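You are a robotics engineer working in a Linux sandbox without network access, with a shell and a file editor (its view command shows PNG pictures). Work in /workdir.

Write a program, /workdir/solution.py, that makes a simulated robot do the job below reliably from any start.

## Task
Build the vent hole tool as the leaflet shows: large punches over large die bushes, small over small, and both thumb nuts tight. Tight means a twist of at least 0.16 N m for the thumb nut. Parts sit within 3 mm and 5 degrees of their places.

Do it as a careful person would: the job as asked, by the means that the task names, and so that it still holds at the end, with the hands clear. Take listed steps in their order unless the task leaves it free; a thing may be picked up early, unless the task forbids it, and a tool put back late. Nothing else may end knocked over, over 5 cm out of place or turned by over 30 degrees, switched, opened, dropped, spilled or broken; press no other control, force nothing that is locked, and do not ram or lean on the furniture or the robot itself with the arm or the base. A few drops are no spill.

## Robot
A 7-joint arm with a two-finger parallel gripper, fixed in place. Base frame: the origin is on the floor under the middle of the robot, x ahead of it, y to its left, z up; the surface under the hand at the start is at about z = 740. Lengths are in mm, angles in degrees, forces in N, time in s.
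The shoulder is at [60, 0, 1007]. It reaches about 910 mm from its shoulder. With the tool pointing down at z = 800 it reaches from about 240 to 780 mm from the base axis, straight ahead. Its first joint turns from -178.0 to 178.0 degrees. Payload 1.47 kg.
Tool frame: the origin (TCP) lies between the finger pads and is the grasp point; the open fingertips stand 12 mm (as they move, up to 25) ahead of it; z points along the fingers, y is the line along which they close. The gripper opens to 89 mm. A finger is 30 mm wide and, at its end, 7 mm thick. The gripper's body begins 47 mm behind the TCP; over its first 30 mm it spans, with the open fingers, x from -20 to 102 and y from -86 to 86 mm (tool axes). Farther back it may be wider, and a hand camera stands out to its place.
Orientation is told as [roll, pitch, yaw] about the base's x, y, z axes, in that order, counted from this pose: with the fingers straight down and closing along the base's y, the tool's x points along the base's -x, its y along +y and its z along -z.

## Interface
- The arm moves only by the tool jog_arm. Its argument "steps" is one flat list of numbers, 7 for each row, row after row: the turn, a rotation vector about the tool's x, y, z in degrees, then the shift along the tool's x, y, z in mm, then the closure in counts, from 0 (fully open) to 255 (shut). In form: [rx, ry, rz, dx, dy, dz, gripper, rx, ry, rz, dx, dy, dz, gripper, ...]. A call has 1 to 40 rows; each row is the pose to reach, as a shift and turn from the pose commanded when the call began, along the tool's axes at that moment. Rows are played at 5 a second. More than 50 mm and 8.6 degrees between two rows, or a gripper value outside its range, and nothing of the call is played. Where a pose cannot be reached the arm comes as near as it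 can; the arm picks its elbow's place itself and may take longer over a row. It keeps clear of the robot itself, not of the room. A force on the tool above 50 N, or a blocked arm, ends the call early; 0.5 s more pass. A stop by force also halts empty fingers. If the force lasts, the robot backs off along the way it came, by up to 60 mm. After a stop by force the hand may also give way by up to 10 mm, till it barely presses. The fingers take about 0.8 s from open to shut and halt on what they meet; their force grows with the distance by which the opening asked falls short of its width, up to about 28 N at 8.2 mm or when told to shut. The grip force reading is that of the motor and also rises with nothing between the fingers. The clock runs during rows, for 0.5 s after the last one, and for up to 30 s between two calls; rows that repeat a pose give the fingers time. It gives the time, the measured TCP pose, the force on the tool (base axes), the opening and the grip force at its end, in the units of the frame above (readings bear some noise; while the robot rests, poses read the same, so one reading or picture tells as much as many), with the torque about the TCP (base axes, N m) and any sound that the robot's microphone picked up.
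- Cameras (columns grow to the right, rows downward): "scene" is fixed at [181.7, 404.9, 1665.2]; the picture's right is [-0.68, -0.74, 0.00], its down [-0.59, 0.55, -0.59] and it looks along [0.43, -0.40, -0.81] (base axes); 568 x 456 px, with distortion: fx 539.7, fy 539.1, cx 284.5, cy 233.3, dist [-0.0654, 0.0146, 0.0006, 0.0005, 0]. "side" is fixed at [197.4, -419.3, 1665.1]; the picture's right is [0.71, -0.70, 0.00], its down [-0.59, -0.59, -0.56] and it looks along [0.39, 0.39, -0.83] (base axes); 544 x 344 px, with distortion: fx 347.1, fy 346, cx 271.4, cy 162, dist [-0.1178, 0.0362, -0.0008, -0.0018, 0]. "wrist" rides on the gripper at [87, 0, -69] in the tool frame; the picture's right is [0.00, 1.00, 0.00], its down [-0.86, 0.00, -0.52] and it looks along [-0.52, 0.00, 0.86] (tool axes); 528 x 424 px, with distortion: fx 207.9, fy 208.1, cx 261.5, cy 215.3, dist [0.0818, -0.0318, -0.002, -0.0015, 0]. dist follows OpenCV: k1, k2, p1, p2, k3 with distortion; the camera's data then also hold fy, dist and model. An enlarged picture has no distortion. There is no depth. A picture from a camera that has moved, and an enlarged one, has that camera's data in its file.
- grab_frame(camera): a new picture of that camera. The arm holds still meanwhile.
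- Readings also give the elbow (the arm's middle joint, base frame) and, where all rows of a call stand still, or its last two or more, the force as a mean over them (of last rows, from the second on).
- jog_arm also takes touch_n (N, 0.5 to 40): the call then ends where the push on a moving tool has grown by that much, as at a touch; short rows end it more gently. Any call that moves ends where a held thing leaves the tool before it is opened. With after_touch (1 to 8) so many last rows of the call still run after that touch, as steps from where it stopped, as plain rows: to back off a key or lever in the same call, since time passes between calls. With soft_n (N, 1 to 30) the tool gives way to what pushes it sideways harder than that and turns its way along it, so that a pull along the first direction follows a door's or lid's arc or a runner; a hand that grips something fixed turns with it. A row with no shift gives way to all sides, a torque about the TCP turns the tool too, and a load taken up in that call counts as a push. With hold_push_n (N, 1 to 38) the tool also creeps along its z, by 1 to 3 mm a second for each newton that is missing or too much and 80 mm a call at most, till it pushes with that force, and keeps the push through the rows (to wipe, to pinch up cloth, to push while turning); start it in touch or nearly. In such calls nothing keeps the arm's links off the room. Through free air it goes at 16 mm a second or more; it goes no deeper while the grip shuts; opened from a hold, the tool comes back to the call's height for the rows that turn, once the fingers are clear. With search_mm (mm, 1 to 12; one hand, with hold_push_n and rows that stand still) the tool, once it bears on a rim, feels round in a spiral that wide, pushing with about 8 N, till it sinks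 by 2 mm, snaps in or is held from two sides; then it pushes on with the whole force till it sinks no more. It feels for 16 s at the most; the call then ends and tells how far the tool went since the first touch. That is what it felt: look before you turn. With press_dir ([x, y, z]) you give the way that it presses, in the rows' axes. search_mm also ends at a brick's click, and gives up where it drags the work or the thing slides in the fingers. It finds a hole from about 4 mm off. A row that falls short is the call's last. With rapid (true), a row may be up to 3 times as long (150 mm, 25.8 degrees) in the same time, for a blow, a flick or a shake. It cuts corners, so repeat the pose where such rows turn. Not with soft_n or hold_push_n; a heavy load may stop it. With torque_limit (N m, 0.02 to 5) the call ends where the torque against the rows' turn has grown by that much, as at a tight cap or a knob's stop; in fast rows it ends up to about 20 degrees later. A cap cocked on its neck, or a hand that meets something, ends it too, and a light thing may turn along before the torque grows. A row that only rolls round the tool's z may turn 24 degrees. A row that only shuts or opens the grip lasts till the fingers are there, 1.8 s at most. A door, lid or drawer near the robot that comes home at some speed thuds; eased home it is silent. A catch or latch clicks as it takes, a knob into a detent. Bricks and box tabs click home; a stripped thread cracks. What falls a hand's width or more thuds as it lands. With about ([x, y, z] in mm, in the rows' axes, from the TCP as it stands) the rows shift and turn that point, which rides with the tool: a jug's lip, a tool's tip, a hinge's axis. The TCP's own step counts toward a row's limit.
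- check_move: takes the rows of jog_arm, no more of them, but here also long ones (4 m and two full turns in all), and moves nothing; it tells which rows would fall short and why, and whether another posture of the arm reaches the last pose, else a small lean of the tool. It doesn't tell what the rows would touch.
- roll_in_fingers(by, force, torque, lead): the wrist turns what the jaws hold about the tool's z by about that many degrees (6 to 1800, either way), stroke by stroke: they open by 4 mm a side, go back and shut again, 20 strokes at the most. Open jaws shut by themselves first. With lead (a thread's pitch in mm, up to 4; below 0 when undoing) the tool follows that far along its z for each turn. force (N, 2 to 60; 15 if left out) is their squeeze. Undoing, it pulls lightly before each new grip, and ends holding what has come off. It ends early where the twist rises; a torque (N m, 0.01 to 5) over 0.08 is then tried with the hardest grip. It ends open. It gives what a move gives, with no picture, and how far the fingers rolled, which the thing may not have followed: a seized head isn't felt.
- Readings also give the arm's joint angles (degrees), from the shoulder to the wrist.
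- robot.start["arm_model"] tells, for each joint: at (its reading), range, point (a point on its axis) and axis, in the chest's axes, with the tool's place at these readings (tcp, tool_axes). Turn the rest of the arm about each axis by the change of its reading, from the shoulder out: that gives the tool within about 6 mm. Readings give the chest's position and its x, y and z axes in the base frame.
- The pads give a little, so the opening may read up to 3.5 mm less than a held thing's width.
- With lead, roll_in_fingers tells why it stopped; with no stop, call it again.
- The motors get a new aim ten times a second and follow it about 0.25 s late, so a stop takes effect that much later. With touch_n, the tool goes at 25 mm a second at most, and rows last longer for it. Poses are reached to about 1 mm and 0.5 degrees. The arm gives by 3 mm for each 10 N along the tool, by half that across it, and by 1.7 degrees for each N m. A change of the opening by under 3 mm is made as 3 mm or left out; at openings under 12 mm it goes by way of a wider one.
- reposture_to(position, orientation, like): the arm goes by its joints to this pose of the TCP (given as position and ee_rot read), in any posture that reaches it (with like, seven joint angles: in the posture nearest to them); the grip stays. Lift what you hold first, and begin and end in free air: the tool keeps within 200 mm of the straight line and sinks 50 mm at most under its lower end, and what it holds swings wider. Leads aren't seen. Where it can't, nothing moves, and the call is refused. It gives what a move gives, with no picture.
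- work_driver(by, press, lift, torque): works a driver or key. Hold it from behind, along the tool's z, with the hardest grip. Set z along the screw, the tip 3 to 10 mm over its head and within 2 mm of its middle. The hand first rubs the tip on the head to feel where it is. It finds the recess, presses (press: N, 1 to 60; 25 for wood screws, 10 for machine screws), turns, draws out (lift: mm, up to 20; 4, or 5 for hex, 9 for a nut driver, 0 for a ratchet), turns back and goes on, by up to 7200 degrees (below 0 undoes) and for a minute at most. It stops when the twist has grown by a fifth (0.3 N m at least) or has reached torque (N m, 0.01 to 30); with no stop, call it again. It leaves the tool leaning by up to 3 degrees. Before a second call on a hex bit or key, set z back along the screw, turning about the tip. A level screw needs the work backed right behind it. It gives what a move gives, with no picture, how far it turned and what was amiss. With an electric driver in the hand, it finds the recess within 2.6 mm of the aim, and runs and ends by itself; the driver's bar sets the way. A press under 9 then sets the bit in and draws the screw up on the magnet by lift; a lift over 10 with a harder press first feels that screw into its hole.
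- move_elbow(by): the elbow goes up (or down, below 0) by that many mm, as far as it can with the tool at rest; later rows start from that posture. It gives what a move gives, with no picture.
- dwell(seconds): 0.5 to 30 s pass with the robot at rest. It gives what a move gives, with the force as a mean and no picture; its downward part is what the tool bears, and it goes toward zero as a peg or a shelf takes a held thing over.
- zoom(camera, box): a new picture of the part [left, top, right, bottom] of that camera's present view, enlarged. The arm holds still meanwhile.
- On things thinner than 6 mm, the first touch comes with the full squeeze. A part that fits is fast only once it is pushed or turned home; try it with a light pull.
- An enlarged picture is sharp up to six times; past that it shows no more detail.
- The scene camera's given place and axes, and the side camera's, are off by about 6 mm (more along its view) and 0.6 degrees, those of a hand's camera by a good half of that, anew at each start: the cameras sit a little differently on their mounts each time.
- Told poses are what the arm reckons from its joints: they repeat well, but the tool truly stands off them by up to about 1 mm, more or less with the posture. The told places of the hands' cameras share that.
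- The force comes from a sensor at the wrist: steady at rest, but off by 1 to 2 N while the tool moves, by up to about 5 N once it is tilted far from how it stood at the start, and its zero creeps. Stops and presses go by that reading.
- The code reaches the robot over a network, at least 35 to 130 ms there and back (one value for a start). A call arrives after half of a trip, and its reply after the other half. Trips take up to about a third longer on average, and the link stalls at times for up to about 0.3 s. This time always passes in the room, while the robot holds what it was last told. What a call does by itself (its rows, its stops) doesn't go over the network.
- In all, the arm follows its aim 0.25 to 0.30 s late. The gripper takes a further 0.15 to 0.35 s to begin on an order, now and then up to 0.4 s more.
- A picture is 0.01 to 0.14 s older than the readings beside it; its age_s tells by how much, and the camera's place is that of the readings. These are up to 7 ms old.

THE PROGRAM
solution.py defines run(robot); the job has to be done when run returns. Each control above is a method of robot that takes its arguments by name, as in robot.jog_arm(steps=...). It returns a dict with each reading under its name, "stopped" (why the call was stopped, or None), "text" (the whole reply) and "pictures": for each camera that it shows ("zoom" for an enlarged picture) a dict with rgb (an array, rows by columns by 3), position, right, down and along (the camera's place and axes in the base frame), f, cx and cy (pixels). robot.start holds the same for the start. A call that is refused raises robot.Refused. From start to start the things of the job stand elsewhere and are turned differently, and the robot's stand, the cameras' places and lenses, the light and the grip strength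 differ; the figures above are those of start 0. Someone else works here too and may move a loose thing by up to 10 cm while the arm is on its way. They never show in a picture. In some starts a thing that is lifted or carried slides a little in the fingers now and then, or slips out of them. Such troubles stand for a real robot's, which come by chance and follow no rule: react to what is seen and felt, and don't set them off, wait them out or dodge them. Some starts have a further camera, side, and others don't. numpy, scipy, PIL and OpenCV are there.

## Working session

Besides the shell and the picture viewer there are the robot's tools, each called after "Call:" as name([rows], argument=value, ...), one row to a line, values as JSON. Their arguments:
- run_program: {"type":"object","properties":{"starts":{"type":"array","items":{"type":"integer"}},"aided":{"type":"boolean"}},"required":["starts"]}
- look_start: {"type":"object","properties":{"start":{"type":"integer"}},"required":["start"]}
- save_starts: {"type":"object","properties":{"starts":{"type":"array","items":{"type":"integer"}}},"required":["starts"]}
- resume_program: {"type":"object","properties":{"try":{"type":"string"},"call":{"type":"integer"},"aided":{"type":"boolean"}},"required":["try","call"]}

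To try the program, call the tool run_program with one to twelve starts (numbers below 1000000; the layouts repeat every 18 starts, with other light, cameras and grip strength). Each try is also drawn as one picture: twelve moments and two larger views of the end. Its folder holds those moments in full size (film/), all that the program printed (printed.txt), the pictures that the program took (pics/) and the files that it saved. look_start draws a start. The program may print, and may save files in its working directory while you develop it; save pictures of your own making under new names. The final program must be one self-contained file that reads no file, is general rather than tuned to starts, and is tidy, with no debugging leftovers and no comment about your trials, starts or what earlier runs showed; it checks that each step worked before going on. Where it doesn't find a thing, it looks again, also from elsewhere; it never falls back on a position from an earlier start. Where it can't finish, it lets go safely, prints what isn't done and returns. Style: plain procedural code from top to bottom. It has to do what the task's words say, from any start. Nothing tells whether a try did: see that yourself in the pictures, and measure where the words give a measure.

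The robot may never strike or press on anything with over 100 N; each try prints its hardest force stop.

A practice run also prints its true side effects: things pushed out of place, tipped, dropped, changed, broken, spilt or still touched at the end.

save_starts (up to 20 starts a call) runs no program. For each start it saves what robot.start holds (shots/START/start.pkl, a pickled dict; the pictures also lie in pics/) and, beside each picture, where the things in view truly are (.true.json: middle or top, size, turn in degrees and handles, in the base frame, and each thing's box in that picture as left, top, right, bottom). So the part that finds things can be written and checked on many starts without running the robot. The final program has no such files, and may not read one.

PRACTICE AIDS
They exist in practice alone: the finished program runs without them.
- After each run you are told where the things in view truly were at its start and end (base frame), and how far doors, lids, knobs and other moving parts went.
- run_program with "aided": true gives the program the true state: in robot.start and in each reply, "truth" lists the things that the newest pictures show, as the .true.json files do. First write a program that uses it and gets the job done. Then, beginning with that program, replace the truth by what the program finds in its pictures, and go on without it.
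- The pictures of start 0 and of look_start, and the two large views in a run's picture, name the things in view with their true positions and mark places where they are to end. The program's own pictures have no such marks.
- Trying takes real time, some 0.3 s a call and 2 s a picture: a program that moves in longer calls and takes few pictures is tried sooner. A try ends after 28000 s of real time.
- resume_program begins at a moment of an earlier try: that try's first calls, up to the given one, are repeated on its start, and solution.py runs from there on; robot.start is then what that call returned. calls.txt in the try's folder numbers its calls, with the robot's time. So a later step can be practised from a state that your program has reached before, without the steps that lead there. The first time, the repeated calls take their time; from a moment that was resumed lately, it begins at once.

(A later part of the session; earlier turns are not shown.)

```bash
cd /workdir; cat src/50_world.py src/60_hand.py
```

```text
# ---------------------------------------------------------------- learning the table

def survey(robot):
    """Pictures of the whole table from a row of places high above it, other ones each time."""
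    arm["tag"] = "survey"  #DBG
    shift = (0.0, 7.0, -7.0, 3.0, -11.0)[world["surveys"] % 5]
    world["surveys"], world["in_vain"] = world["surveys"] + 1, world["in_vain"] + 1
    angles = np.array([-40.0, -20.0, 0.0, 20.0, 40.0, 58.0]) + shift
    views = []
    for angle in angles if bearing(arm["aim"][0]) < 10 else angles[::-1]:
        travel(robot, polar(570.0 - 3.0 * abs(shift), angle, 1065.0), angle, 21.0)
        if arm["grip"] > 0:
            set_gap(robot, FULL_GAP)
        for reach, side in ((470.0, 0.0), (790.0, -120.0), (790.0, 120.0)):
            views.append(take_view(robot, polar(reach, angle, TABLE) + side * heading(angle + 90), 2.1))
    return views


def calibrate(robot, base, far_views):
    """Measures how the camera sits on the hand from several looks at the base, and with it the base's place.

    The survey's pictures, taken far apart, tell a turn of the camera from a turn of the base.
    """
    arm["tag"] = "calib"  #DBG
    middle = top_of(base) + 20 * UP
    out = bearing(middle)
    along = out + (base["yaw"] - out) % 180.0
    views = []
    for yaw, tilt, distance in ((along - 180, 0, None), (along - 180, 27, 300), (out, 31, 340), (out, 5, 260),
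                                (along, 27, 300), (along, 0, None)):
        p = pose_to_view(middle, yaw, tilt, distance) if distance else at_height(middle, 900.0)
        if reachable(p, yaw, tilt):
            travel(robot, p, yaw, tilt)
            views.append(take_view(robot, middle + (0 if distance else 25) * heading(yaw), 2.3 if distance else 1.9))
    refine(views, base, (14.0, 6.0, 2.5), calibrate=True)
    views += [view for view in far_views if any(views_of([view], top_of(base) + x * heading(along)) for x in (-50.0, 50.0))]
    refine(views, base, (6.0, 3.0, 1.5, 1.5, 0.8, 0.5), calibrate=True)
    dbg("base", brief(base), arm["mount"])  #DBG
    base["z"] = TABLE
    return base["support"] > 0.45


def view_from_above(robot, thing, tilt_wanted=25.0, turn_wanted=0.0):
    """An enlarged picture of a thing from a quarter of a metre away."""
    target, out = top_of(thing), bearing(spot(thing))
    solids = solids_near(target, all_things())
    ways = [(tilt, turn) for tilt in np.arange(9.0, 58.0, 8.0) for turn in np.arange(-90.0, 91.0, 22.5)]
    ways.sort(key=lambda way: abs(way[0] - tilt_wanted) + 0.1 * abs(way[1] - turn_wanted))
    for tilt, turn in ways:
        p = pose_to_view(target, out + turn, tilt, 250.0)
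        if reachable(p, out + turn, tilt) and clearance(hand_points(89), p, tool_axes(out + turn, tilt), solids, 20.0) >= 20.0:
            travel(robot, p, out + turn, tilt)
            break
    return take_view(robot, target, 2.0 if thing["kind"] not in ROUND else 4.5 if is_lying(thing) else 6.0)


def with_true_side(views, thing):
    """A nut or the guide, the way up that the pictures show: only its underside has a collar, only its top counterbores."""
    kind, (origin, axes) = thing["kind"], pose_of(thing)
    if kind == "thumb nut" and not thing["pitch"] and not is_stray(thing):
        collar = ring(0.0, ROUND[kind]["shank"], ROUND[kind]["h"])
        dbg(" collar %.2f" % support(views, lambda eye: collar, origin, axes))  #DBG
        return dict(thing, pitch=180.0 * (support(views, lambda eye: collar, origin, axes) > 0.25))
    if kind == "punch guide" and world["falls"]:
        rims = joined([ring(x, r, OBLONG[kind]["h"] * (axes[2, 2] > 0)) for x, r, _ in POCKETS])
        dbg(" counterbores %.2f" % support(views, lambda eye: rims, origin, axes))  #DBG
        if (support(views, lambda eye: rims, origin, axes) > 0.15) != (axes[2, 2] > 0):
            over = part_about(kind, middle_of(thing), axes * [1.0, -1.0, -1.0])
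            return dict(over, support=max(thing["support"], support(views, outline_of(kind), *pose_of(over))))
    return thing


def look_closely(robot, thing):
    """Looks at a loose part from above and fits its kind and place. False if it isn't there."""
    arm["tag"] = "look " + thing["kind"]  #DBG
    kind, views = thing["kind"], [view_from_above(robot, thing, 31.0 if is_lying(thing) else 25.0)]
    alike = [kind] if kind in BARS else [other for other in ROUND if ROUND[other]["colour"] == ROUND[kind]["colour"]]
    if is_stray(thing):
        views += [view_from_above(robot, thing, 9.0, turn) for turn in (-67.5, 67.5)]
        fits = [settle(views, part_about(other, middle_of(thing), pose_of(thing)[1])) for other in alike]
        rivals = [fit for fit in fits if colour_of(views, fit)]
    elif kind in BARS:
        rivals = [refine(views, dict(thing, yaw=thing["yaw"] + turn), (8.0, 3.0, 1.5, 0.8, 0.5)) for turn in (0.0, 180.0)]
    elif is_lying(thing):
        region = region_about(spot(thing), 40.0, 0.5)
        rivals = [rival for other in alike for rival in find_lying(views, other, region, world["fixed"], 3)
                  if np.linalg.norm(spot(rival) - spot(thing)) < 20.0]
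    elif thing["pitch"] and kind != "thumb nut":
        rivals = [refine(views, dict(thing), (12.0, 1.5, 0.8, 0.5))]
    else:
        rivals = [refine(views, dict(thing, kind=other, pitch=0.0), (12.0, 1.5, 0.8, 0.5)) for other in alike]
    if not rivals:
        dbg(" look", brief(thing), "-> nothing")  #DBG
        return False
    expected = {other: 0.25 + 0.1 * is_short(other) for other in alike} | thing["kinds"]
    best = with_true_side(views, max(rivals, key=lambda rival: rival["support"] + expected[rival["kind"]]))
    dbg(" look", brief(thing), "->", brief(best), [brief(t) for t in sorted(rivals, key=lambda t: -t["support"])[1:2]])  #DBG
    thing.update(best, kinds={best["kind"]: best["support"]})
    return thing["support"] > 0.48 and (not is_stray(thing) or has_room(thing, things_but(thing)))


def is_seated(robot, seat, turns=(None, -45.0, 45.0)):
    """Looks at a seat from where the hand is and, if that leaves doubt, from farther off."""
    arm["tag"] = "seated " + seat["kind"]  #DBG
    for turn in turns:
        view = view_of_part(robot, seat["kind"], *pose_of(seat)) if turn is None else view_from_above(robot, seat, 9.0, turn)
        seen = refine([view], dict(seat), (6.0, 1.0, 0.5))
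        dbg(" seated", turn, spot(seen) - spot(seat), "s%.2f" % seen["support"])  #DBG
        if seen["support"] > 0.35 and np.linalg.norm(spot(seen) - spot(seat)) < 2.0:
            return True
    return False


def is_short(kind):
    """Whether a part of this kind has yet to be found beyond doubt."""
    found = world["fixed"] + world["built"] + [thing for thing in world["loose"] if thing["support"] > SURE]
    return sum(thing["kind"] == kind for thing in found) < (2 if kind in ROUND else 1)


def note_found(thing):
    """Notes a part among the loose ones, unless it has dropped right onto a seat of its own."""
    seats = [seat for seat in world["seats"] if seat["kind"] == thing["kind"] != "thumb nut" and seat not in world["built"]
             and not thing["pitch"] and np.linalg.norm(spot(seat) - spot(thing)) < 2.2]
    world["built" if seats else "loose"].append(seats[0] if seats else thing)


def count_near(places, thing):
    return sum(np.linalg.norm(spot(thing) - place) < 10.0 for place in places)


def seek_on_table(robot, kind, views, doubtful):
    """Looks closely at the likeliest places of a part that isn't plainly standing on the table, until it is found."""
    places = [dict(thing) for thing in doubtful if kind in thing["kinds"]] + find_lying(views, kind, whole_table(1.5), all_things(), 12)

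    def promise(thing):
        far = min([np.linalg.norm((spot(thing) - place)[:2]) for place in world["falls"]] or [0.0])
        return thing["support"] + 0.1 * (not thing["pitch"]) - 0.15 * count_near(world["empty"], thing) - 0.0004 * far

    dbg("seek", kind, [brief(t)[len(t["kind"]):] for t in sorted(places, key=promise)[::-1][:4]])  #DBG
    for thing in sorted(places, key=promise)[::-1][:5]:
        if is_short(kind) and distance_from(all_things(), spot(thing) + 2 * UP) > 3.0:
            if look_closely(robot, thing):
                note_found(thing)
            else:
                world["empty"].append(spot(thing))


def places_to_search():
    """Where a missing part may be: where one fell last, on the work, or on one of the other large things."""
    places = world["falls"][-1:]
    for thing in all_things():
        if thing["kind"] in OBLONG and all(np.linalg.norm((spot(thing) - place)[:2]) > 30.0 for place in places):
            places.append(spot(thing))
    return places


def seek_on_things(robot, kinds):
    """Looks from three sides at the larger things, for missing parts that rest on or against them."""
    for centre in places_to_search():
        if any(map(is_short, kinds)):
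            arm["tag"] = "near"  #DBG
            area = new_thing("base", *centre[:2], z=TABLE + 80.0 * (kinds == BARS))
            views = [view_from_above(robot, area, tilt, turn) for tilt, turn in ((33.0, 0.0), (9.0, -67.5), (9.0, 67.5))]
            for kind in filter(is_short, kinds):
                for thing in find_anyhow(views, kind, centre, all_things())[:2]:
                    if is_short(kind) and look_closely(robot, thing):
                        note_found(thing)


def check_work(robot):
    """After a fall, sleeves may have been knocked off the work, and a bar may have dropped into place."""
    for seat in world["seats"]:
        covered = distance_from(world["built"], top_of(seat) + 3.0 * UP) < 0
        if "sleeve" in seat["kind"] and seat in world["built"] and not covered and not is_seated(robot, seat, (-45.0, 45.0)):
            world["built"].remove(seat)
        if seat["kind"] in BARS and is_short(seat["kind"]) and is_seated(robot, seat, (-45.0, 45.0)):
            world["built"].append(seat)


def take_stock(robot, views):
    """Finds the rack, the leaflet and all loose parts in the pictures of a survey, and looks for those that it misses."""
    world["fixed"], world["loose"] = [world["base"]], []
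    for kind in ("rack", *BARS):
        thing = is_short(kind) and find_oblong(views, kind, whole_table(3.0), all_things())
        world["loose" if kind in BARS else "fixed"] += [thing] if thing else []
    world["leaflet"] = world["leaflet"] or find_leaflet(views, all_things())
    world["fixed"] += [world["leaflet"]] if world["leaflet"] else []
    world["loose"] = [bar for bar in world["loose"] if bar["support"] > 0.6 or look_closely(robot, bar)]
    if world["falls"]:
        check_work(robot)
    seek_on_things(robot, BARS)
    standing = find_standing(views, all_things())
    world["loose"] += [thing for thing in standing if thing["support"] > SURE]
    doubtful = [thing for thing in standing if thing["support"] <= SURE]
    for kind in filter(is_short, ROUND):
        seek_on_table(robot, kind, views, doubtful)
    seek_on_things(robot, ROUND)
    world["loose"] += [thing for thing in doubtful if distance_from(all_things(), spot(thing) + 2 * UP) > 8.0]
    world["known"] = True
    dbg("stock", [brief(t) for t in world["fixed"] + world["loose"]])  #DBG


def learn_table(robot):
    """Finds the base, measures the camera's mount on it and takes stock. False if the base isn't found."""
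    for _ in range(3):
        views = survey(robot)
        base = find_oblong(views, "base", whole_table(3.0))
        if base:
            world["fixed"] = [thing for thing in (base, find_leaflet(views, [base])) if thing]
            if calibrate(robot, base, views):
                world["base"], world["hue"] = base, table_hue(views, base)
                take_stock(robot, views)
                return True
            arm["mount"] = np.zeros(6)
    return False


def brief(t): return "%s %.1f,%.1f,%.1f y%.1f%s s%.2f" % (t["kind"], t["x"], t["y"], t["z"], t["yaw"], " P%.0f" % t["pitch"] + (" R%.0f" % t["roll"] if t["roll"] else "") if t["pitch"] else "", t["support"])  #DBG


# ---------------------------------------------------------------- room for the hand

def box_points(low, high, spacing):
    lines = [np.linspace(a, b, int(np.ceil((b - a) / spacing)) + 1) for a, b in zip(low, high)]
    grid = np.array(np.meshgrid(*lines)).reshape(3, -1).T
    return grid[(grid == low).any(1) | (grid == high).any(1)]


@lru_cache(maxsize=None)
def hand_points(gap):
    """Points on the hand's surface, in the tool frame."""
    return np.vstack([box_points(low, high, 3.0 if high[2] > 0 else 7.0 if high[2] > -70 else 14.0)
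                      for low, high in hand_boxes(gap)])


@lru_cache(maxsize=None)
def grip_points(span):
    """The hand shut on something so wide, and opened just clear of it."""
    return np.vstack([hand_points(span + SPARE), hand_points(span)])


def held_points():
    """Points on a box around the held part, in the tool frame."""
    if arm["held"] is None:
        return np.zeros((0, 3))
    kind, origin, axes = arm["held"]
    half = solids_of(new_thing(kind, 0, 0))[0][2]
    return origin + (box_points(-half, half, 7.0) + half[2] * UP) @ axes.T


def all_things():
    return world["fixed"] + world["built"] + world["loose"]


def things_but(thing):
    return [other for other in all_things() if other is not thing]


def solids_near(p, things, within=300.0):
    return [solid for thing in things for solid in solids_of(thing) if distance_to(solid, p) < within]


def clearance(points, p, axes, solids, most=12.0):
    """The least distance of points that ride with the tool from the solids, counted up to most."""
    placed = p + points @ axes.T
    low, high, least = placed.min(0), placed.max(0), most
    for solid in solids:
        origin, turn, half, _ = solid
        extent = np.abs(turn) @ half + most
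        if np.all(origin + extent > low) and np.all(origin - extent < high):
            near = placed[placed[:, 2] < origin[2] + extent[2]]
            near = near[np.all(np.abs(near - origin) < extent, axis=1)]
            if len(near):
                least = min(least, distance_to(solid, near).min())
    return least


def raised(pose, z):
    """The pose lifted to z, and drawn in as far as the arm's reach needs."""
    p, yaw, tilt = pose
    p = at_height(p, max(z, p[2]))
    while stretch(p, tool_axes(yaw, tilt)) > 645.0 and radius(p) > 300.0:
        p = p - 3.0 * heading(bearing(p))
    return p, yaw, tilt


def lack_of_room(stops, points, solids):
    """By how much a way through these poses comes too near to something, or leaves the arm's reach."""
    lack = 0.0
    for p, axes in (pose for a, b in zip(stops, stops[1:]) for pose in path(a, b, 12.0)):
        yaw = yaw_and_tilt(axes)[0]
        to_end = min(np.linalg.norm((p - end[0])[:2]) + 2 * abs(wrap(yaw - end[1])) for end in (stops[0], stops[-1]))
        room = min(clearance(points, p, axes, solids), forearm_room(p, axes), p[2] + (points @ axes[2]).min() - TABLE)
        lack = max(lack, min(12.0, 1.0 + 0.15 * to_end) - room, stretch(p, axes) - 647.0,
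                   200.0 - radius(p - 247.0 * axes[:, 2]))
    return lack


def route(p, yaw, tilt):
    """The rows to a pose, as high above the things as the hand and its load need; if need be, round by mid-reach."""
    start, goal = aimed_pose(), (p, yaw, tilt)
    points = np.vstack([hand_points(round(arm["reply"]["finger_gap"])), held_points()])
    solids = solids_near(p, all_things(), np.inf)
    angle = (bearing(p) + bearing(start[0])) / 2
    turn = (wrap(start[1] - bearing(start[0])) + wrap(yaw - bearing(p))) / 2
    halfway = polar(500.0, angle, (start[0][2] + p[2]) / 2), angle + turn, (start[2] + tilt) / 2
    ways, far = [], abs(bearing(p) - bearing(start[0])) > 60.0
    for between, z in product(([], [halfway])[int(far):], (0.0, 830.0, 865.0, 905.0, 950.0, 1000.0, 1060.0)):
        lifted = [start] * int(start[0][2] < z - 3) + between + [goal] * int(p[2] < z - 3)
        stops = [start] + [raised(pose, z) for pose in lifted] + [goal]
        ways.append((lack_of_room(stops, points, solids), stops))
        if min(way[0] for way in ways) <= (2.0 if z > 1000.0 else 0.0):
            break
    stops = min(ways, key=lambda way: way[0])[1]
    if min(w[0] for w in ways) > 0: dbg("   travel short", min(w[0] for w in ways), len(ways), start, goal)  #DBG
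    return [pose for a, b in zip(stops, stops[1:]) for pose in path(a, b)]


def travel(robot, p, yaw, tilt=0.0):
    """Goes to a pose. An arm that has wound itself toward a joint's end is first set straight, high above the table."""
    joints = arm["reply"]["joint angles"]
    wound = arm["held"] is None and (abs(joints[2]) > 75.0 or abs(joints[4]) > 120.0 or joints[5] < 0.0)
    stop = "out of reach" if wound else play(robot, route(p, yaw, tilt))
    if stop == "out of reach":
        angle = bearing(arm["aim"][0])
        play(robot, route(*raised(aimed_pose(), 950.0)))
        play(robot, route(polar(500.0, angle, 1065.0), angle, 21.0))
        stand_upright(robot, angle)
        dbg(" upright", joints)  #DBG
        stop = play(robot, route(p, yaw, tilt))
    if not stop and not arm["exact"]:
        reposture(robot, p, yaw, tilt, arm["reply"]["joint angles"])
    return stop
```

```bash
cd /workdir; cat src/70_pick.py
```

```text
# ---------------------------------------------------------------- picking up and setting down

def pose_with_tips_at(point, yaw, tilt, slide, gap):
    """The tool pose that puts the fingertips' edge, slide mm from its middle, at a point."""
    return point - tool_axes(yaw, tilt) @ [slide, 0.0, tip_ahead(gap)], yaw, tilt


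def lowest_edge(tilt, slide):
    """The least height of that place on the edge, with the fingers' lower corners clear of the table."""
    return 1.7 + (PAD_HALF + np.sign(tilt) * slide) * abs(np.sin(np.radians(tilt)))


def standing_grasps(thing):
    """Ways to take a thing: (cost, fit for assembly, the edge's place, yaw, tilt, slide)."""
    kind, foot, out = thing["kind"], spot(thing), bearing(spot(thing))
    height, grip = height_of(thing), heights_of(kind)[2]
    for turn in np.arange(-157.5, 158.0, 7.5):
        for slide in (0.0,) if kind == "thumb nut" else (0.0, -3.0, 3.0, -6.0, 6.0):
            yield 0.4 * abs(slide) + 0.006 * abs(turn), True, foot + grip * UP, out + turn, 0.0, slide
        for tilt in (0.0, 12.0, 24.0, 34.0, 42.0, 50.0) if abs(turn) < 100 else (0.0,):
            for slide in (-13.0, -9.0, -5.0, 0.0, 5.0, 9.0):
                for overlap in {min(most, height - lowest_edge(tilt, slide)) for most in (14.0, 9.0, 5.0)}:
                    off_middle = abs(slide + 0.5 * overlap * np.sin(np.radians(tilt)))
                    if overlap > 4.2 and off_middle < 12.0:
                        yield (6.0 + 0.06 * tilt + 0.15 * off_middle + 0.4 * max(10.0 - overlap, 0) + 0.006 * abs(turn), False,
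                               foot + (height - overlap) * UP, out + turn, tilt, slide)


def bar_grasps(thing):
    kind, along = thing["kind"], pose_of(thing)[1][:, 0]
    under = middle_of(thing) - OBLONG[kind]["h"] / 2 * UP
    for yaw in (thing["yaw"], thing["yaw"] + 180.0):
        for shift in () if thing["pitch"] else (0.0, -6.0, 6.0):
            yield 0.2 * abs(shift), True, under + heights_of(kind)[2] * UP + shift * along, yaw, 0.0, 0.0
        for tilt in (0.0, 10.0, 20.0, 30.0, 40.0, 48.0, -10.0, -20.0):
            slide = -np.sign(tilt) * min(0.6 * abs(tilt), 13.0)
            for shift in (0.0, -8.0, 8.0, -16.0, 16.0, -28.0, 28.0)[:7 if is_stray(thing) else 5]:
                for higher in (0.0, 3.0) if is_stray(thing) else (0.0,):
                    yield (6.0 + 0.1 * abs(tilt) + 0.3 * abs(shift) + higher, False,
                           under + (lowest_edge(tilt, slide) + higher) * UP + shift * along, yaw, tilt, slide)


def overturning_grasps(bar):
    """With the fingers leaning so far that the wrist can stand an upturned bar on its end, and then lay it down top up."""
    if stands_on_end(bar):
        corner = middle_of(bar) - (OBLONG[bar["kind"]]["h"] / 2 - 1.7) * heading(bar["yaw"]) + 2.5 * UP
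        return [(0.0, False, corner, bar["yaw"] + 180.0, 55.0, PAD_HALF)]
    return [(0.0, False, spot(bar) + 1.7 * UP + 2.5 * heading(yaw), yaw, 55.0, -PAD_HALF) for yaw in (bar["yaw"], bar["yaw"] + 180.0)]


def righting_grasps(thing):
    """With the fingers leaning so far that the wrist can stand a lying part up, or lay an upturned one on its side."""
    kind, middle = thing["kind"], spot(thing)
    r, h, neck = ROUND[kind]["r"], ROUND[kind]["h"], neck_of(kind)
    if not is_lying(thing):
        for turn in np.arange(-157.5, 158.0, 7.5):
            yield 0.006 * abs(turn), False, middle + 1.7 * UP, bearing(middle) + turn, 55.0, -PAD_HALF
        return
    for top in (thing["yaw"],) if neck else (thing["yaw"], thing["yaw"] + 180.0):
        for tilt, yaw in ((55.0, top + 180.0), (-34.0, top)):
            corner = h / 2 - (10.0 if neck else 8.0) + (r - 1.7) / np.tan(np.radians(abs(tilt)))
            yield 1.0 * (tilt < 0), False, middle + corner * heading(top) + 1.7 * UP, yaw, tilt, -np.sign(tilt) * PAD_HALF


def shifting_grasps(thing):
    """Any hold on the widest piece of a part that isn't upright, best across it, to move it to a better place."""
    kind = thing["kind"]
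    head = middle_of(thing) + neck_of(kind) / 2 * pose_of(thing)[1][:, 2]
    for turn in np.arange(0.0, 360.0, 22.5):
        yaw = thing["yaw"] + turn
        end_on = turn % 180.0 == 90.0
        spare = span_of(thing, yaw) - min(width_of(sizes_of(thing)[0]), ROUND[kind]["h"] if end_on else np.inf)
        centre = head if spare < 3.0 and not end_on else middle_of(thing)
        for tilt, slide in ((0, 0), (0, -8), (0, 8), (0, -13), (0, 13), (15, -10), (-15, 10), (30, -14), (45, -15)):
            for z in {max(centre[2] - deep, TABLE + lowest_edge(tilt, slide)) for deep in (9.0, 6.0, 3.0, 1.0)}:
                yield (6.0 + 0.05 * abs(tilt) + 0.1 * abs(slide) + 0.3 * spare + 0.3 * max(z - centre[2] + 7.0, 0.0),
                       False, at_height(centre, z), yaw, tilt, slide)


def grasps_of(thing):
    toppled = thing["pitch"] and not is_stray(thing)
    if thing["kind"] in BARS:
        return [*(() if stands_on_end(thing) else bar_grasps(thing)), *(overturning_grasps(thing) if toppled else ())]
    return [*(shifting_grasps if thing["pitch"] else standing_grasps)(thing), *(righting_grasps(thing) if toppled else ())]


def span_of(thing, yaw):
    """How wide a thing is between fingers that come with this yaw."""
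    kind, along = sizes_of(thing)[0], abs(pose_of(thing)[1][:, 2] @ heading(yaw + 90.0))
    return round(SHAPES[kind]["h"] * along + width_of(kind) * np.sqrt(max(1.0 - along ** 2, 0.0)))


def hover_height(thing, pose):
    p, yaw, tilt = pose
    lowest = (p + hand_points(span_of(thing, yaw)) @ tool_axes(yaw, tilt).T)[:, 2].min()
    return max(top_of(thing)[2] + 12.0 - lowest, 20.0)


def in_sight(thing, pose):
    """Whether the camera sees a part from above this grasp."""
    p, yaw, tilt = pose
    eye = p + hover_height(thing, pose) * UP + tool_axes(yaw, tilt) @ MOUNT_AT
    line = np.linspace(eye, top_of(thing), 40)[:-4]
    return thing["kind"] in BARS or thing["pitch"] > 0 or distance_from(things_but(thing), line).min() > 5.0


def plan_grasp(thing, others, least=-np.inf):
    """The best grasp that the arm reaches and the other things leave room for: (pose, fit for assembly), or None.

    A grasp scores the room around the hand, up to 6 mm, less its cost; it has to score more than least.
    """
    solids, best = solids_near(spot(thing), others), None
    for cost, final, point, yaw, tilt, slide in sorted(grasps_of(thing), key=lambda option: option[0]):
        if 6.0 - cost <= least:
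            break
        pose = pose_with_tips_at(point, yaw, tilt, slide, span_of(thing, yaw))
        if reachable(*pose) and reachable(pose[0] + 40 * UP, yaw, tilt):
            room = clearance(grip_points(span_of(thing, yaw)), pose[0], tool_axes(yaw, tilt), solids, 6.0)
            if room > 1.5 and room - cost > least:
                score = room - cost - 2.5 * (not in_sight(thing, pose))
                if score > least:
                    best, least = (pose, final and not is_stray(thing)), score
                    arm["why"] = "room %.1f cost %.1f turn %.0f tilt %.0f slide %.0f z %.1f %s" % (room, cost, wrap(yaw - bearing(pose[0])), tilt, slide, point[2] - TABLE, final)  #DBG
    return best


def holding():
    return arm["held"] is not None and not arm["lost"] and arm["reply"]["finger_gap"] > 4.0


def held_pose():
    """Origin and axes of the held part in the base frame."""
    p, axes = told_pose()
    return p + axes @ arm["held"][1], axes @ arm["held"][2]


def held_end_on():
    return abs(arm["held"][2][1, 2]) > 0.7


def held_span():
    return ROUND[arm["held"][0]]["h"] if held_end_on() else width_of(arm["held"][0])


def view_of_part(robot, kind, origin, axes):
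    """An enlarged picture of a part that lies in or just under the hand."""
    if kind in ROUND:
        return take_view(robot, origin + ROUND[kind]["h"] / 2 * axes[:, 2], 4.0)
    return take_view(robot, origin + 55.0 * heading(aimed_pose()[1]), 1.7)


def fit_held(view, reaches, free, pitched=0.0):
    """The held part's place in the fingers as a picture shows it, how well that is borne out and how far it moved.

    The pads let it shift along the table (0), sink (1) or pitch (2); free names which of these to allow.
    """
    kind, origin, axes = arm["held"]
    p, tool = view["tool"]
    level = tool.T @ heading(yaw_and_tilt(tool)[0])
    pivot = np.array([0.0, 0.0, 20.0])

    def in_hand(values):
        along, up, pitch = np.eye(3)[free].T @ values
        turn = turned_by([0.0, pitch, 0.0])
        return pivot + turn @ (origin - pivot) + along * level + up * tool[2], turn @ axes

    def place(values):
        moved, turned = in_hand(values)
        return p + tool @ moved, tool @ turned

    values = fit_edges([view], outline_of(kind), place, np.array([0.0, 0.0, pitched])[free], reaches)
    return (kind, *in_hand(values)), support([view], outline_of(kind), *place(values)), values


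def note_grip(thing):
    """The place in the fingers of a part that they have just shut on, and so centred."""
    at, axes = told_pose()
    kind, (origin, turned) = thing["kind"], pose_of(thing)
    half = solids_of(thing)[0][2][2]
    middle, (along, _, axis) = axes.T @ (origin + half * turned[:, 2] - at) * [1.0, 0.0, 1.0], turned.T @ axes
    if kind in BARS:
        along, axis = along * [1.0, 0.0, 1.0], axis * [1.0, 0.0, 1.0]
    elif abs(axis[1]) > 0.7:
        along, axis = np.array([1.0, 0.0, 0.0]), axis * [0.0, 1.0, 0.0]
    else:
        axis = axis * [1.0, 0.0, 1.0] * (1.0 if neck_of(kind) or axis[2] < 0 else -1.0)
        along = np.cross([0.0, 1.0, 0.0], axis)
    lean = np.column_stack([along, np.cross(axis, along), axis])
    lean /= np.linalg.norm(lean, axis=0)
    arm["held"], arm["lost"] = (kind, middle - half * lean[:, 2], lean), False


def note_fall():
    """A part has left the fingers or isn't on its seat, so the table and the work have to be looked over."""
    dbg(" FALL", told_pose()[0])  #DBG
    world["falls"].append(told_pose()[0])
    arm["held"], world["known"] = None, False


def take_hold(robot, thing, pose):
    """Shuts the fingers on a part. False if it isn't where it was."""
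    p, yaw, tilt = pose
    kind, span, above = thing["kind"], span_of(thing, yaw), hover_height(thing, pose)
    set_gap(robot, span + SPARE)
    if travel(robot, p + above * UP, yaw, tilt):
        return False
    dbg(" grasp", arm["why"])  #DBG
    if in_sight(thing, pose) and not thing["pitch"]:
        arm["tag"] = "hover " + kind  #DBG
        seen = refine([view_of_part(robot, kind, *pose_of(thing))], dict(thing), (6.0, 1.0, 0.5))
        offset = spot(seen) - spot(thing)
        dbg(" hover", offset, "yaw %.1f s%.2f" % (seen["yaw"] - thing["yaw"], seen["support"]))  #DBG
        if seen["support"] < 0.28 or np.linalg.norm(offset) > 3.0:
            return False
        thing.update(x=thing["x"] + 0.6 * offset[0], y=thing["y"] + 0.6 * offset[1])
        p = p + 0.6 * offset
    if move(robot, p + 5.0 * UP, yaw, tilt, 4.5, touch_n=4.0) or lower_to(robot, p[2], 2.5, touch_n=4.0):
        dbg(" touched on the way down", told_pose()[0] - p, arm["reply"]["ft_force"])  #DBG
        if told_pose()[0][2] > p[2] + 2.0:
            rise_by(robot, above)
            return False
    note_grip(thing)
    set_gap(robot, 0.0 if held_end_on() else ROUND.get(kind, {}).get("grip", 0.0))
    gap = arm["reply"]["finger_gap"] + 0.5
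    if not held_end_on():
        kind = thing["kind"] = min(sizes_of(thing), key=lambda size: abs(width_of(size) - gap))
    least = width_of(kind) if kind in BARS or span == width_of(kind) else min(width_of(kind), ROUND[kind]["h"])
    if not least - 3.7 < gap < span + 2.3:
        dbg(" missed, gap", arm["reply"]["finger_gap"])  #DBG
        let_go(robot, above)
        return False
    note_grip(thing)
    dbg(" taken gap %.1f force %.1f" % (arm["reply"]["finger_gap"], arm["reply"]["gripper_force"]), "err", told_pose()[0] - p)  #DBG
    if not thing["pitch"]:
        arm["tag"] = "taken " + kind  #DBG
        held, borne_out, values = fit_held(view_of_part(robot, kind, *held_pose()), (1.5, 0.8, 0.4), [0])
        dbg("   in hand", values, "s%.2f" % borne_out)  #DBG
        if borne_out > 0.3:
            arm["held"] = held
    world["loose"], world["in_vain"] = [other for other in world["loose"] if other is not thing], 0
    return True


def let_go(robot, rise):
    set_gap(robot, max(held_span(), arm["reply"]["finger_gap"]) + SPARE)
    hold_still(robot, 1)
    arm["held"] = None
    rise_by(robot, rise, 12.0)


def view_of_held(robot):
    arm["tag"] = "held " + arm["held"][0]  #DBG
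    return view_of_part(robot, arm["held"][0], *held_pose())


def has_slid(view):
    """Whether a picture shows that the held part has slid or swung in the fingers; if so, notes where to."""
    kind, reaches = arm["held"][0], (8.0, 2.0, 1.0, 0.5, 0.4)
    sunk, pitched = fit_held(view, reaches, [1]), fit_held(view, reaches, [1, 2])
    best = pitched if pitched[1] > sunk[1] + 0.1 else sunk
    dbg(" held", sunk[2], "s%.2f" % sunk[1], pitched[2], "s%.2f gap %.1f force %.1f" % (pitched[1], arm["reply"]["finger_gap"], arm["reply"]["gripper_force"]))  #DBG
    if best[1] < 0.35 and kind in ROUND:
        swung = max((fit_held(view, reaches, [1, 2], angle) for angle in np.arange(-48.0, 49.0, 12.0)), key=lambda fit: fit[1])
        dbg(" swung", swung[2], "s%.2f" % swung[1])  #DBG
        best = swung if swung[1] > best[1] + 0.15 else best
    now, borne_out, values = best
    if kind == "buffer ring" and 0.0 <= borne_out < 0.15:
        arm["lost"] = True
    if borne_out > 0.3 and np.abs(values).max() > 1.0:
        dbg(" SLID", values)  #DBG
        arm["held"] = now
        return True
    return False


def standing_tilt():
    """The tilt of the hand at which the held part is upright."""
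    axes = arm["held"][2]
    return np.degrees(np.arctan2(axes[0, 2], -axes[2, 2]))


def pose_to_stand(foot, yaw):
    """The tool pose in which the held part stands upright with its foot at a point."""
    return foot - tool_axes(yaw, standing_tilt()) @ arm["held"][1], yaw, standing_tilt()


def pose_to_put(place, yaw):
    """The tool pose that stands the held part at a place or, if the wrist can't tilt so far, lays it there.

    Also gives the thing as it will then rest.
    """
    kind, origin, axes = arm["held"]
    tilt = standing_tilt()
    if held_end_on():
        thing, tilt = new_thing(kind, *place[:2], yaw - 90.0 * axes[1, 2], lying_pitch(kind)), 0.0
    elif -39.0 < tilt < 63.0:
        thing = new_thing(kind, *place[:2], yaw + 180.0 * (axes[0, 0] < 0))
    else:
        pitch = lying_pitch(kind) if -39.0 < tilt - np.sign(tilt) * lying_pitch(kind) < 63.0 else 180.0
        thing, tilt = new_thing(kind, *place[:2], yaw + 180.0 * (tilt < 0), pitch), tilt - np.sign(tilt) * pitch
    p = pose_of(thing)[0] - tool_axes(yaw, tilt) @ origin
    lowest = (p + hand_points(held_span()) @ tool_axes(yaw, tilt).T)[:, 2].min()
    return (p + max(TABLE - lowest, 0.0) * UP, yaw, tilt), thing


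def free_place():
    """A new, clear piece of table from which the held part is easily taken again: (place, yaw of the hand)."""
    kind = arm["held"][0]
    seen = cv2.convexHull(np.float32(world["on_table"]))
    places = np.array([polar(r, angle, TABLE) for r in np.arange(330.0, 661.0, 15.0) for angle in np.arange(-60.0, 70.0, 2.0)])
    places = places[[cv2.pointPolygonTest(seen, (float(x), float(y)), True) > -20.0 for x, y, _ in places]]
    away = np.linalg.norm((places - held_pose()[0])[:, :2], axis=1)
    length = np.linspace(-95.0, 95.0, 9) if kind in BARS else np.zeros(1)
    options = []
    for turn in (0.0, 30.0, -30.0, 60.0, -60.0, 90.0, -90.0, 135.0, -135.0):
        yaws = np.array([bearing(place) + turn for place in places])
        line = places[:, None] + length[:, None] * np.array([heading(yaw) for yaw in yaws])[:, None]
        room = distance_from(all_things(), line + 3 * UP).min(1) - width_of(kind) / 2
        options += zip(np.minimum(room, 45.0) - 0.03 * away - 20.0 * (away < 30.0) - 0.02 * abs(turn), places, yaws)
    options.sort(key=lambda option: -option[0])
    points = np.vstack([hand_points(held_span() + SPARE), held_points()])
    for wanted, count in ((8.0, 600), (2.0, len(options))):
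        for _, place, yaw in options[:count]:
            (p, _, tilt), thing = pose_to_put(place, yaw)
            if (reachable(p, yaw, tilt) and reachable(p + height_of(thing) * UP, yaw, tilt)
                    and clearance(points, p, tool_axes(yaw, tilt), solids_near(p, all_things())) > wanted
                    and (wanted < 8.0 or plan_grasp(thing, all_things(), 3.0))):
                return place, yaw
    return options[0][1:]


def lower_onto(robot, place, yaw):
    """Takes the held part to a place on the table. Returns the thing as it rests there, or None if it hasn't arrived."""
    for _ in range(3):
        (p, yaw, tilt), thing = pose_to_put(place, yaw)
        if travel(robot, p + 25.0 * UP, yaw, tilt) or not holding():
            return None
        if not has_slid(view_of_held(robot)):
            break
    stop = lower_to(robot, p[2] + 8.0, 6.0, touch_n=4.0) or lower_to(robot, p[2] - 12.0, 1.5, touch_n=3.0)
    dbg(" set down", brief(thing), told_pose()[0] - p, "tilt %.0f" % tilt)  #DBG
    return thing if holding() and stop != "out of reach" else None


def set_down(robot):
    """Puts the held part on the table, lets go and notes it among the loose things."""
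    thing = None
    for _ in range(3):
        if holding() and not thing:
            thing = lower_onto(robot, *free_place())
    let_go(robot, max(hover_height(thing, aimed_pose()), 35.0) if thing else 35.0)
    if thing:
        world["loose"].append(dict(thing, support=1.0, kinds={thing["kind"]: 0.4}))
    else:
        note_fall()


def drag_closer(robot, bar):
    """Hooks the open fingertips behind a bar that lies too far off to be gripped, and draws it in."""
    gap = 55.0
    out = bar["yaw"] + 90.0 + 180.0 * (heading(bar["yaw"] + 90.0) @ heading(bearing(spot(bar))) < 0)
    hand, solids = hand_points(gap), solids_near(spot(bar), things_but(bar), 400.0)
    half = solids_of(bar)[0][2]
    body = box_points(-half, half, 7.0) + half[2] * UP
    options = []
    for tilt in (20.0, 28.0, 36.0, 44.0, 52.0):
        behind = half[1] + 8.0 * np.tan(np.radians(tilt))
        for shift in (0.0, -15.0, 15.0, -30.0, 30.0, -45.0, 45.0, -60.0, 60.0):
            corner = spot(bar) + (behind + 5.0) * heading(out) + shift * heading(bar["yaw"]) + 2.5 * UP
            p = pose_with_tips_at(corner, out, tilt, -PAD_HALF, gap)[0]
            for veer in (0.0, -15.0, 15.0) if reachable(p, out, tilt) and reachable(p + 30 * UP, out, tilt) else ():
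                way, far = -heading(out + veer), 0.0
                while (radius(spot(bar) + far * way) > 685.0 and far < (200.0 if abs(shift) < 35.0 else 80.0)
                       and clearance(hand, p + far * way, tool_axes(out, tilt), solids) > 3.0
                       and clearance(body, spot(bar) + (far + 5.0) * way, yawed(bar["yaw"]), solids) > 5.0):
                    far += 5.0
                gain = radius(spot(bar)) - radius(spot(bar) + far * way)
                options.append((gain - 0.2 * tilt - 0.5 * abs(shift) - abs(veer), far, tilt, p, way))
    _, far, tilt, p, way = max(options, key=lambda option: option[0], default=(0, 0, 0, 0, 0))
    dbg(" drag", far, tilt, way)  #DBG
    if far < 15.0 or set_gap(robot, gap) or travel(robot, p + 30.0 * UP, out, tilt):
        return False
    if not lower_to(robot, p[2], 3.0, touch_n=4.0):
        move(robot, p + (far + 5.0) * way, out, tilt, 5.0, touch_n=15.0)
        moved = spot(bar) + max((told_pose()[0] - p) @ way - 5.0, 0.0) * way
        bar.update(x=moved[0], y=moved[1])
        move(robot, aimed_pose()[0] - 3.0 * way, out, tilt)
    rise_by(robot, 30.0)
    return True


def slide_away(robot, thing):
    """Presses the shut fingertips lightly on a part that they can't get around, and slides it toward open space."""
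    others = things_but(thing)
    hand, solids = hand_points(0), solids_near(spot(thing), others)
    core = middle_of(thing) + np.outer(np.linspace(-95.0, 95.0, 9) * (thing["kind"] in BARS), pose_of(thing)[1][:, 0])
    top = top_of(thing) if thing["kind"] in ROUND else middle_of(thing) + OBLONG[thing["kind"]]["h"] / 2 * UP
    ways = [heading(angle) for angle in np.arange(0.0, 360.0, 15.0)]
    gains = [np.mean([min(distance_from(others, core + far * way).min(), 30.0) for far in (4.0, 10.0, 20.0, 32.0)])
             - 0.1 * max(radius(top + 32.0 * way), 700.0) for way in ways]
    options = []
    for gain, way in sorted(zip(gains, ways), key=lambda pair: -pair[0])[:5]:
        for yaw in np.arange(0.0, 360.0, 15.0):
            for tilt, slide in ((0.0, 0.0), (0.0, -9.0), (0.0, 9.0), (20.0, -PAD_HALF), (-20.0, PAD_HALF), (45.0, -PAD_HALF)):
                p = pose_with_tips_at(top, yaw, tilt, slide, 0.0)[0]
                if reachable(p, yaw, tilt) and reachable(p + 30.0 * UP, yaw, tilt):
                    room = min(clearance(hand, p + far * way - 2.0 * UP, tool_axes(yaw, tilt), solids, 6.0) for far in (0.0, 16.0, 32.0))
                    options += [(gain + room - 0.2 * abs(slide), p, yaw, tilt, way)] * int(room > 1.0)
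    if options:
        _, p, yaw, tilt, way = max(options, key=lambda option: option[0])
        dbg(" slide", brief(thing), p, yaw, tilt, way)  #DBG
        set_gap(robot, 0.0)
        if not travel(robot, p + 20.0 * UP, yaw, tilt) and lower_to(robot, p[2] - 5.0, 2.0, touch_n=3.0):
            rise_by(robot, -3.0 if thing["kind"] in BARS else -1.5)
            dbg("  pressed", told_pose()[0] - p, arm["reply"]["ft_force"])  #DBG
            move(robot, aimed_pose()[0] + 32.0 * way, yaw, tilt, 4.0, touch_n=12.0)
            dbg("  slid", told_pose()[0] - p, arm["reply"]["ft_force"])  #DBG
        rise_by(robot, 25.0, 8.0)
```

```bash
cd /workdir; cat src/80_build.py; cat dev/wrap.py; cat dev/inject.py; cat dev/lg.sh
```

```text
# ---------------------------------------------------------------- building

def job_steps():
    """The parts in the leaflet's order, each at its place on the base."""
    base = world["base"]
    posts = (-POST, POST)
    parts = ([(size + " die bush", x) for x, size in SEATS] + [("brass spacer", x) for x in posts] + [("punch guide", 0.0)]
             + [(size + " spring sleeve", x) for x, size in SEATS] + [(size + " punch", x) for x, size in SEATS]
             + [("striker bar", 0.0)] + [("buffer ring", x) for x in posts] + [("thumb nut", x) for x in posts])
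    return [new_thing(kind, *(spot(base) + x * heading(base["yaw"]))[:2], base["yaw"], z=TABLE + heights_of(kind)[0])
            for kind, x in parts]


def plan_fitting(seat):
    """How to turn the hand for this seat, and how far above it the hand has to stop: (yaw, height), or None."""
    kind, _, axes = arm["held"]
    if kind == "punch guide":
        yaws = [seat["yaw"] + (0.0 if axes[0, 0] > 0 else 180.0)]
    else:
        yaws = seat["yaw"] + np.arange(0.0, 360.0, 7.5 if kind in ROUND else 180.0)
    points, solids = grip_points(width_of(kind)), solids_near(spot(seat), all_things())
    for height in np.arange(0.0, 20.0, 2.0) if kind == "brass spacer" else (0.0, 1.5):
        options = []
        for yaw in yaws:
            p, _, tilt = pose_to_stand(spot(seat) + height * UP, yaw)
            if reachable(p, yaw, tilt) and abs(tilt) < 10.0:
                tool = tool_axes(yaw, tilt)
                room = clearance(points, p, tool, solids, 5.0)
                beside = clearance(points, p + 4.0 * UP, tool, solids, 8.0)
                if room > (2.0 if kind == "brass spacer" else 0.3):
                    sight = np.linspace(p + tool @ MOUNT_AT, p + tool @ [20.0, 0.0, 5.0], 20) + 20.0 * UP
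                    hidden = max(14.0 - distance_from([world["base"]], sight).min(), 0.0) if heights_of(kind)[1] < POST_TIP else 0.0
                    options.append((room + beside - hidden - 0.01 * abs(wrap(yaw - bearing(p))), yaw))
        if options:
            return max(options)[1], height
    return None


def work_in(robot, seat, goal, aside):
    """Lowers the held part until its foot is at the goal's height; where it catches, it is tried so far to each side."""
    kind = seat["kind"]
    entry = TABLE + heights_of(kind)[1]
    tolerance = 1.0 if "sleeve" in kind else 2.0
    beyond = 0.0 if kind == "brass spacer" else 3.0
    middle, yaw, tilt = aimed_pose()
    for attempt, angle in enumerate([None, None] + [0.0, 180.0, 90.0, 270.0] * (aside > 0)):
        if angle is not None:
            shift = aside * heading(yaw + angle) * (0.6 if held_pose()[0][2] < entry - 3.0 else 1.0)
            rise_by(robot, 2.5)
            move(robot, at_height(middle, arm["aim"][0][2]) + shift, yaw, tilt)
        left = held_pose()[0][2] - goal
        lower_to(robot, arm["aim"][0][2] - left - beyond, 3.5 if entry == TABLE + POST_TIP and left > 20.0 else 1.5,
                 touch_n=(6.0 if attempt == 0 else 9.0) + 4.0 * (kind in BARS))
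        dbg("  down", attempt, held_pose()[0] - at_height(spot(seat), goal), arm["reply"]["ft_force"])  #DBG
        if not holding() or held_pose()[0][2] - goal < tolerance:
            return holding()
        if attempt and held_pose()[0][2] > entry + 4.0:
            break
    return False


def pocket_offset(view, seat):
    """How far a bush's pocket shows off its place; the held bush, seen by the same camera, shows off by as much."""
    out, mouth = heading(aimed_pose()[1]), at_height(spot(seat), top_of(world["base"])[2])
    points, tangents = ring(0.0, ROUND[seat["kind"]]["r"] + 0.1, 0.0, 80)
    far_rim = points[points @ out > 0], tangents[points @ out > 0]
    offset = out * fit_edges([view], lambda eye: far_rim, lambda v: (mouth + v[0] * out, np.eye(3)), [0.0], (2.0, 1.0, 0.5))
    return offset * (support([view], lambda eye: far_rim, mouth + offset, np.eye(3)) > 0.3)


def line_up(robot, seat):
    """Brings the held part to just over where it enters. Returns the height that its foot can reach, or None."""
    entry = at_height(spot(seat), TABLE + heights_of(seat["kind"])[1])
    for _ in range(3):
        plan = plan_fitting(seat)
        if plan is None: dbg("  no fitting plan", standing_tilt())  #DBG
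        if plan is None or travel(robot, *pose_to_stand(entry + 12.0 * UP, plan[0])) or not holding():
            return None
        view = view_of_held(robot)
        if not has_slid(view) and holding():
            if seat["kind"].endswith("bush"):
                entry = entry + pocket_offset(view, seat)
                dbg("  pocket", entry - spot(seat))  #DBG
            move(robot, *pose_to_stand(entry + 3.0 * UP, plan[0]), 3.0, touch_n=5.0)
            dbg("  lined up", held_pose()[0] - entry, "yaw %.0f" % wrap(plan[0] - seat["yaw"]), plan[1], "j3 %.0f" % arm["reply"]["joint angles"][2])  #DBG
            return seat["z"] + plan[1] + THREAD_TRAVEL * (seat["kind"] == "thumb nut")
    return None


def tighten(robot):
    """Runs the nut between the fingers down its thread until the twist, tried twice, is enough."""
    stops = 0
    for _ in range(7):
        reply = take_reply(robot.roll_in_fingers(by=1800, force=15, torque=TIGHT, lead=PITCH))
        dbg("  roll", reply.get("fingers rolled"), reply.get("strokes"), reply["stopped"], reply["position"], reply["ft_force"], reply["text"][-60:].replace("\n", " | "))  #DBG
        stops = stops + 1 if "torque asked for" in (reply["stopped"] or "") else 0
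        if stops == 2:
            return True
    return False


def leave_on(robot, seat):
    """Tightens the held part if it is a nut, lets go and checks that it is on its seat."""
    tight = seat["kind"] != "thumb nut" or tighten(robot)
    let_go(robot, max(TABLE + heights_of(seat["kind"])[1] + 12.0 - seat["z"], 25.0))
    if is_seated(robot, seat) and tight:
        world["built"].append(seat)
    else:
        note_fall()


def bring_to(robot, seat):
    """Brings the held part onto its seat. False if it is lost or doesn't go in."""
    for aside in (0.0, 1.0, 1.8):
        goal = line_up(robot, seat)
        if goal is None:
            return False
        if work_in(robot, seat, goal, aside):
            return True
        rise_by(robot, max(TABLE + heights_of(seat["kind"])[1] + 12.0 - held_pose()[0][2], 25.0), 6.0)
        if not holding():
            return False
    return False


def is_on_post(thing, seat):
    """Whether this is a nut that sits on its thread already and only needs turning."""
    return (thing["kind"] == seat["kind"] == "thumb nut" and not thing["pitch"]
            and np.linalg.norm((spot(thing) - spot(seat))[:2]) < 2.5)


def handle(robot, thing, pose, seat=None):
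    """Takes a part to a seat or, without one, to a free place where it can be taken anew."""
    if not take_hold(robot, thing, pose):
        world["misses"].append(spot(thing))
        world["known"] = False
    elif seat and is_on_post(thing, seat):
        leave_on(robot, seat)
    else:
        rise_by(robot, max(TABLE + POST_TIP + 12.0 - thing["z"], 20.0) if is_stray(thing) else 30.0, 12.0)
        if seat and holding() and bring_to(robot, seat):
            leave_on(robot, seat)
        elif holding():
            set_down(robot)
            world["known"] = world["known"] and not seat
        else:
            note_fall()


def make_room(robot, thing):
    """For a part that can't be gripped where it is: moves a neighbour that is in the way, or else the part itself."""
    too_far = thing["kind"] in BARS and radius(spot(thing)) > 700.0
    if too_far and drag_closer(robot, thing):
        return
    if too_far or count_near(world["misses"], thing) < 2 and plan_grasp(thing, world["fixed"] + world["built"]):
        for other in sorted(world["loose"], key=lambda other: distance_from([thing], spot(other)))[:4]:
            grasp = (other is not thing and distance_from([thing], spot(other)) < 130.0 and look_closely(robot, other)
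                     and plan_grasp(other, things_but(other)))
            if grasp:
                return handle(robot, other, grasp[0])
    slide_away(robot, thing)
    world["misses"] = []
    note_fall()


def candidates(kind):
    """The loose things that may be of a kind, the likeliest first."""
    likely = [thing for thing in world["loose"]
              if kind in sizes_of(thing) or thing["kinds"].get(kind, 0.0) > thing["support"] - 0.15]
    return sorted(likely, key=lambda thing: (thing["kind"] != kind, 0.2 * bool(thing["pitch"]) - thing["support"]))


def try_step(robot, seat):
    """One try at a step. Whatever has fallen onto the work is dealt with first."""
    kind, blocked = seat["kind"], []
    for thing in list(filter(is_stray, world["loose"])) or candidates(kind):
        sure = thing["support"] > SURE
        if not stands_on_end(thing) and not look_closely(robot, thing):
            world["loose"] = [other for other in world["loose"] if other is not thing]
            if sure:
                break
        elif kind in sizes_of(thing) or is_stray(thing):
            grasp = count_near(world["misses"], thing) < 2 and plan_grasp(thing, things_but(thing))
            if grasp:
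                return handle(robot, thing, grasp[0], seat if grasp[1] or is_on_post(thing, seat) else None)
            dbg(" no grasp")  #DBG
            blocked.append(thing)
    if blocked:
        make_room(robot, blocked[0])
    else:
        world["known"] = False


def build(robot):
    """Works through the seats in the leaflet's order, and returns those that are left empty."""
    tries = [0] * len(world["seats"])
    while len(world["built"]) < len(world["seats"]):
        step = next(k for k, seat in enumerate(world["seats"]) if seat not in world["built"])
        seat = world["seats"][step]
        tries[step] += 1
        ready = world["known"] and candidates(seat["kind"])
        if tries[step] > 16 or not ready and world["in_vain"] >= 4:
            break
        dbg("STEP", step, seat["kind"], "try", tries[step], "call", robot.count)  #DBG
        pickle.dump((arm, world), open("state%04d.pkl" % robot.count, "wb"))  #DBG
        if ready:
            try_step(robot, seat)
        else:
            take_stock(robot, survey(robot))
    return [seat for seat in world["seats"] if seat not in world["built"]]


def run(robot):
    arm.update(lens=robot.start["pictures"]["wrist"], grip=0.0, held=None, lost=False, mount=np.zeros(6))
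    world.update(fixed=[], built=[], loose=[], seats=[], falls=[], empty=[], misses=[], leaflet=None, surveys=0, in_vain=0,
                 known=False)
    take_reply(robot.start)
    stand_upright(robot, -40.0)
    if learn_table(robot):
        world["seats"] = job_steps()
        world["on_table"] = [spot(thing)[:2] for thing in all_things() if thing["support"] > SURE]
        undone = [seat["kind"] for seat in build(robot)]
    else:
        undone = ["everything, as the base was not found"]
    if undone:
        print("Not done:", ", ".join(undone))
    travel(robot, *raised(aimed_pose(), 1000.0))
RESUME = None
class Counted:
    def __init__(self, robot, count=0):
        self.robot, self.count, self.start, self.Refused = robot, count, robot.start, robot.Refused
    def __getattr__(self, name):
        def call(**k):
            self.count += 1
            return getattr(self.robot, name)(**k)
        return call
_run = run
def run(robot):
    robot = Counted(robot)
    try:
        if RESUME:
            path = RESUME
            if path == "auto":
                import glob
                def off(f):
                    r = pickle.load(open(f, "rb"))[0]["reply"]
                    return np.abs(np.array(r["position"]) - robot.start["position"]).sum() + 0.01 * abs(r["time"] - robot.start["time"])
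                path = min(open("/workdir/dev/resume.txt").read().split(), key=off); print(path, off(path))
            a, w = pickle.load(open(path, "rb")); arm.update(a); world.update({"misses": [], "in_vain": 0, **w}); take_reply(robot.start)
            if "resumed" in globals(): resumed(robot)
            else: print("undone", build(robot))
        else:
            _run(robot)
    except Exception:
        dbg(traceback.format_exc()); print("EXC", traceback.format_exc()[-300:])
    import resource; print("mem", resource.getrusage(resource.RUSAGE_SELF).ru_maxrss // 1000, "built", len(world["built"]), "surveys", world["surveys"], "t", arm["reply"]["time"])
# drops injected into the natural flow
INJ = dict(left=5, p=0.2, kinds=None, rng=None, hover=0.08, weight={"punch guide": 1.8, "striker bar": 1.8, "large die bush": 0.5, "small die bush": 0.5, "thumb nut": 1.5, "buffer ring": 1.3})
_play = play
def play(robot, poses, **options):
    if INJ["rng"] is None: INJ["rng"] = np.random.default_rng(int(robot.start["pictures"]["wrist"]["rgb"].sum()) % 100000 + 1)
    rng = INJ["rng"]
    import inspect
    callers = [f.function for f in inspect.stack()[1:4]]
    if (arm["held"] and not arm["lost"] and callers[0] == "travel" and "line_up" in callers and INJ["left"] and 4 < len(poses) < 37
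            and (INJ["kinds"] is None or arm["held"][0] in INJ["kinds"]) and rng.random() < INJ["p"] * INJ["weight"].get(arm["held"][0], 1.0)):
        INJ["left"] -= 1; INJ["weight"][arm["held"][0]] = 0.15
        at_hover = rng.random() < INJ.get("hover", 0.15)
        poses = poses + [poses[-1]] * 3
        cut = len(poses) - 2 if at_hover else int(rng.integers(0, len(poses) - 4))
        p0, axes0 = arm["aim"]; flat = []
        for i, (p, axes) in enumerate(poses[:cut + 3]):
            flat += [*Rotation.from_matrix(axes0.T @ axes).as_rotvec(degrees=True), *(axes0.T @ (p - p0)), arm["grip"] if i < cut else counts(held_span() + 10)]
        take_reply(robot.jog_arm(steps=[float(v) for v in flat]))
        hold_still(robot, 1)
        arm["lost"] = True
        dbg("INJECT", arm["held"][0], "hover" if at_hover else "%d/%d" % (cut, len(poses)), told_pose()[0])
        return "the held thing left the tool"
    return _play(robot, poses, **options)
#!/bin/bash
# lg.sh run from to [filter-out]
sed 's/stopped in row [0-9]*: the force on the tool changed by as much as was asked; the commanded pose now lies on the row.s line, as far along as the tool got/TOUCH/; s/np.float64//g; s/out of reach, approached as far as the arm can//' /workdir/runs/$1/dbg.txt | awk -v a=${2:-0} -v b=${3:-99999} '{ if ($1+0>0) t=$1+0; if (t>=a && t<=b) print }' | grep -v "${4:-oblong\|leaflet \[\|steer\|stock}" | cut -c1-${W:-210}
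```

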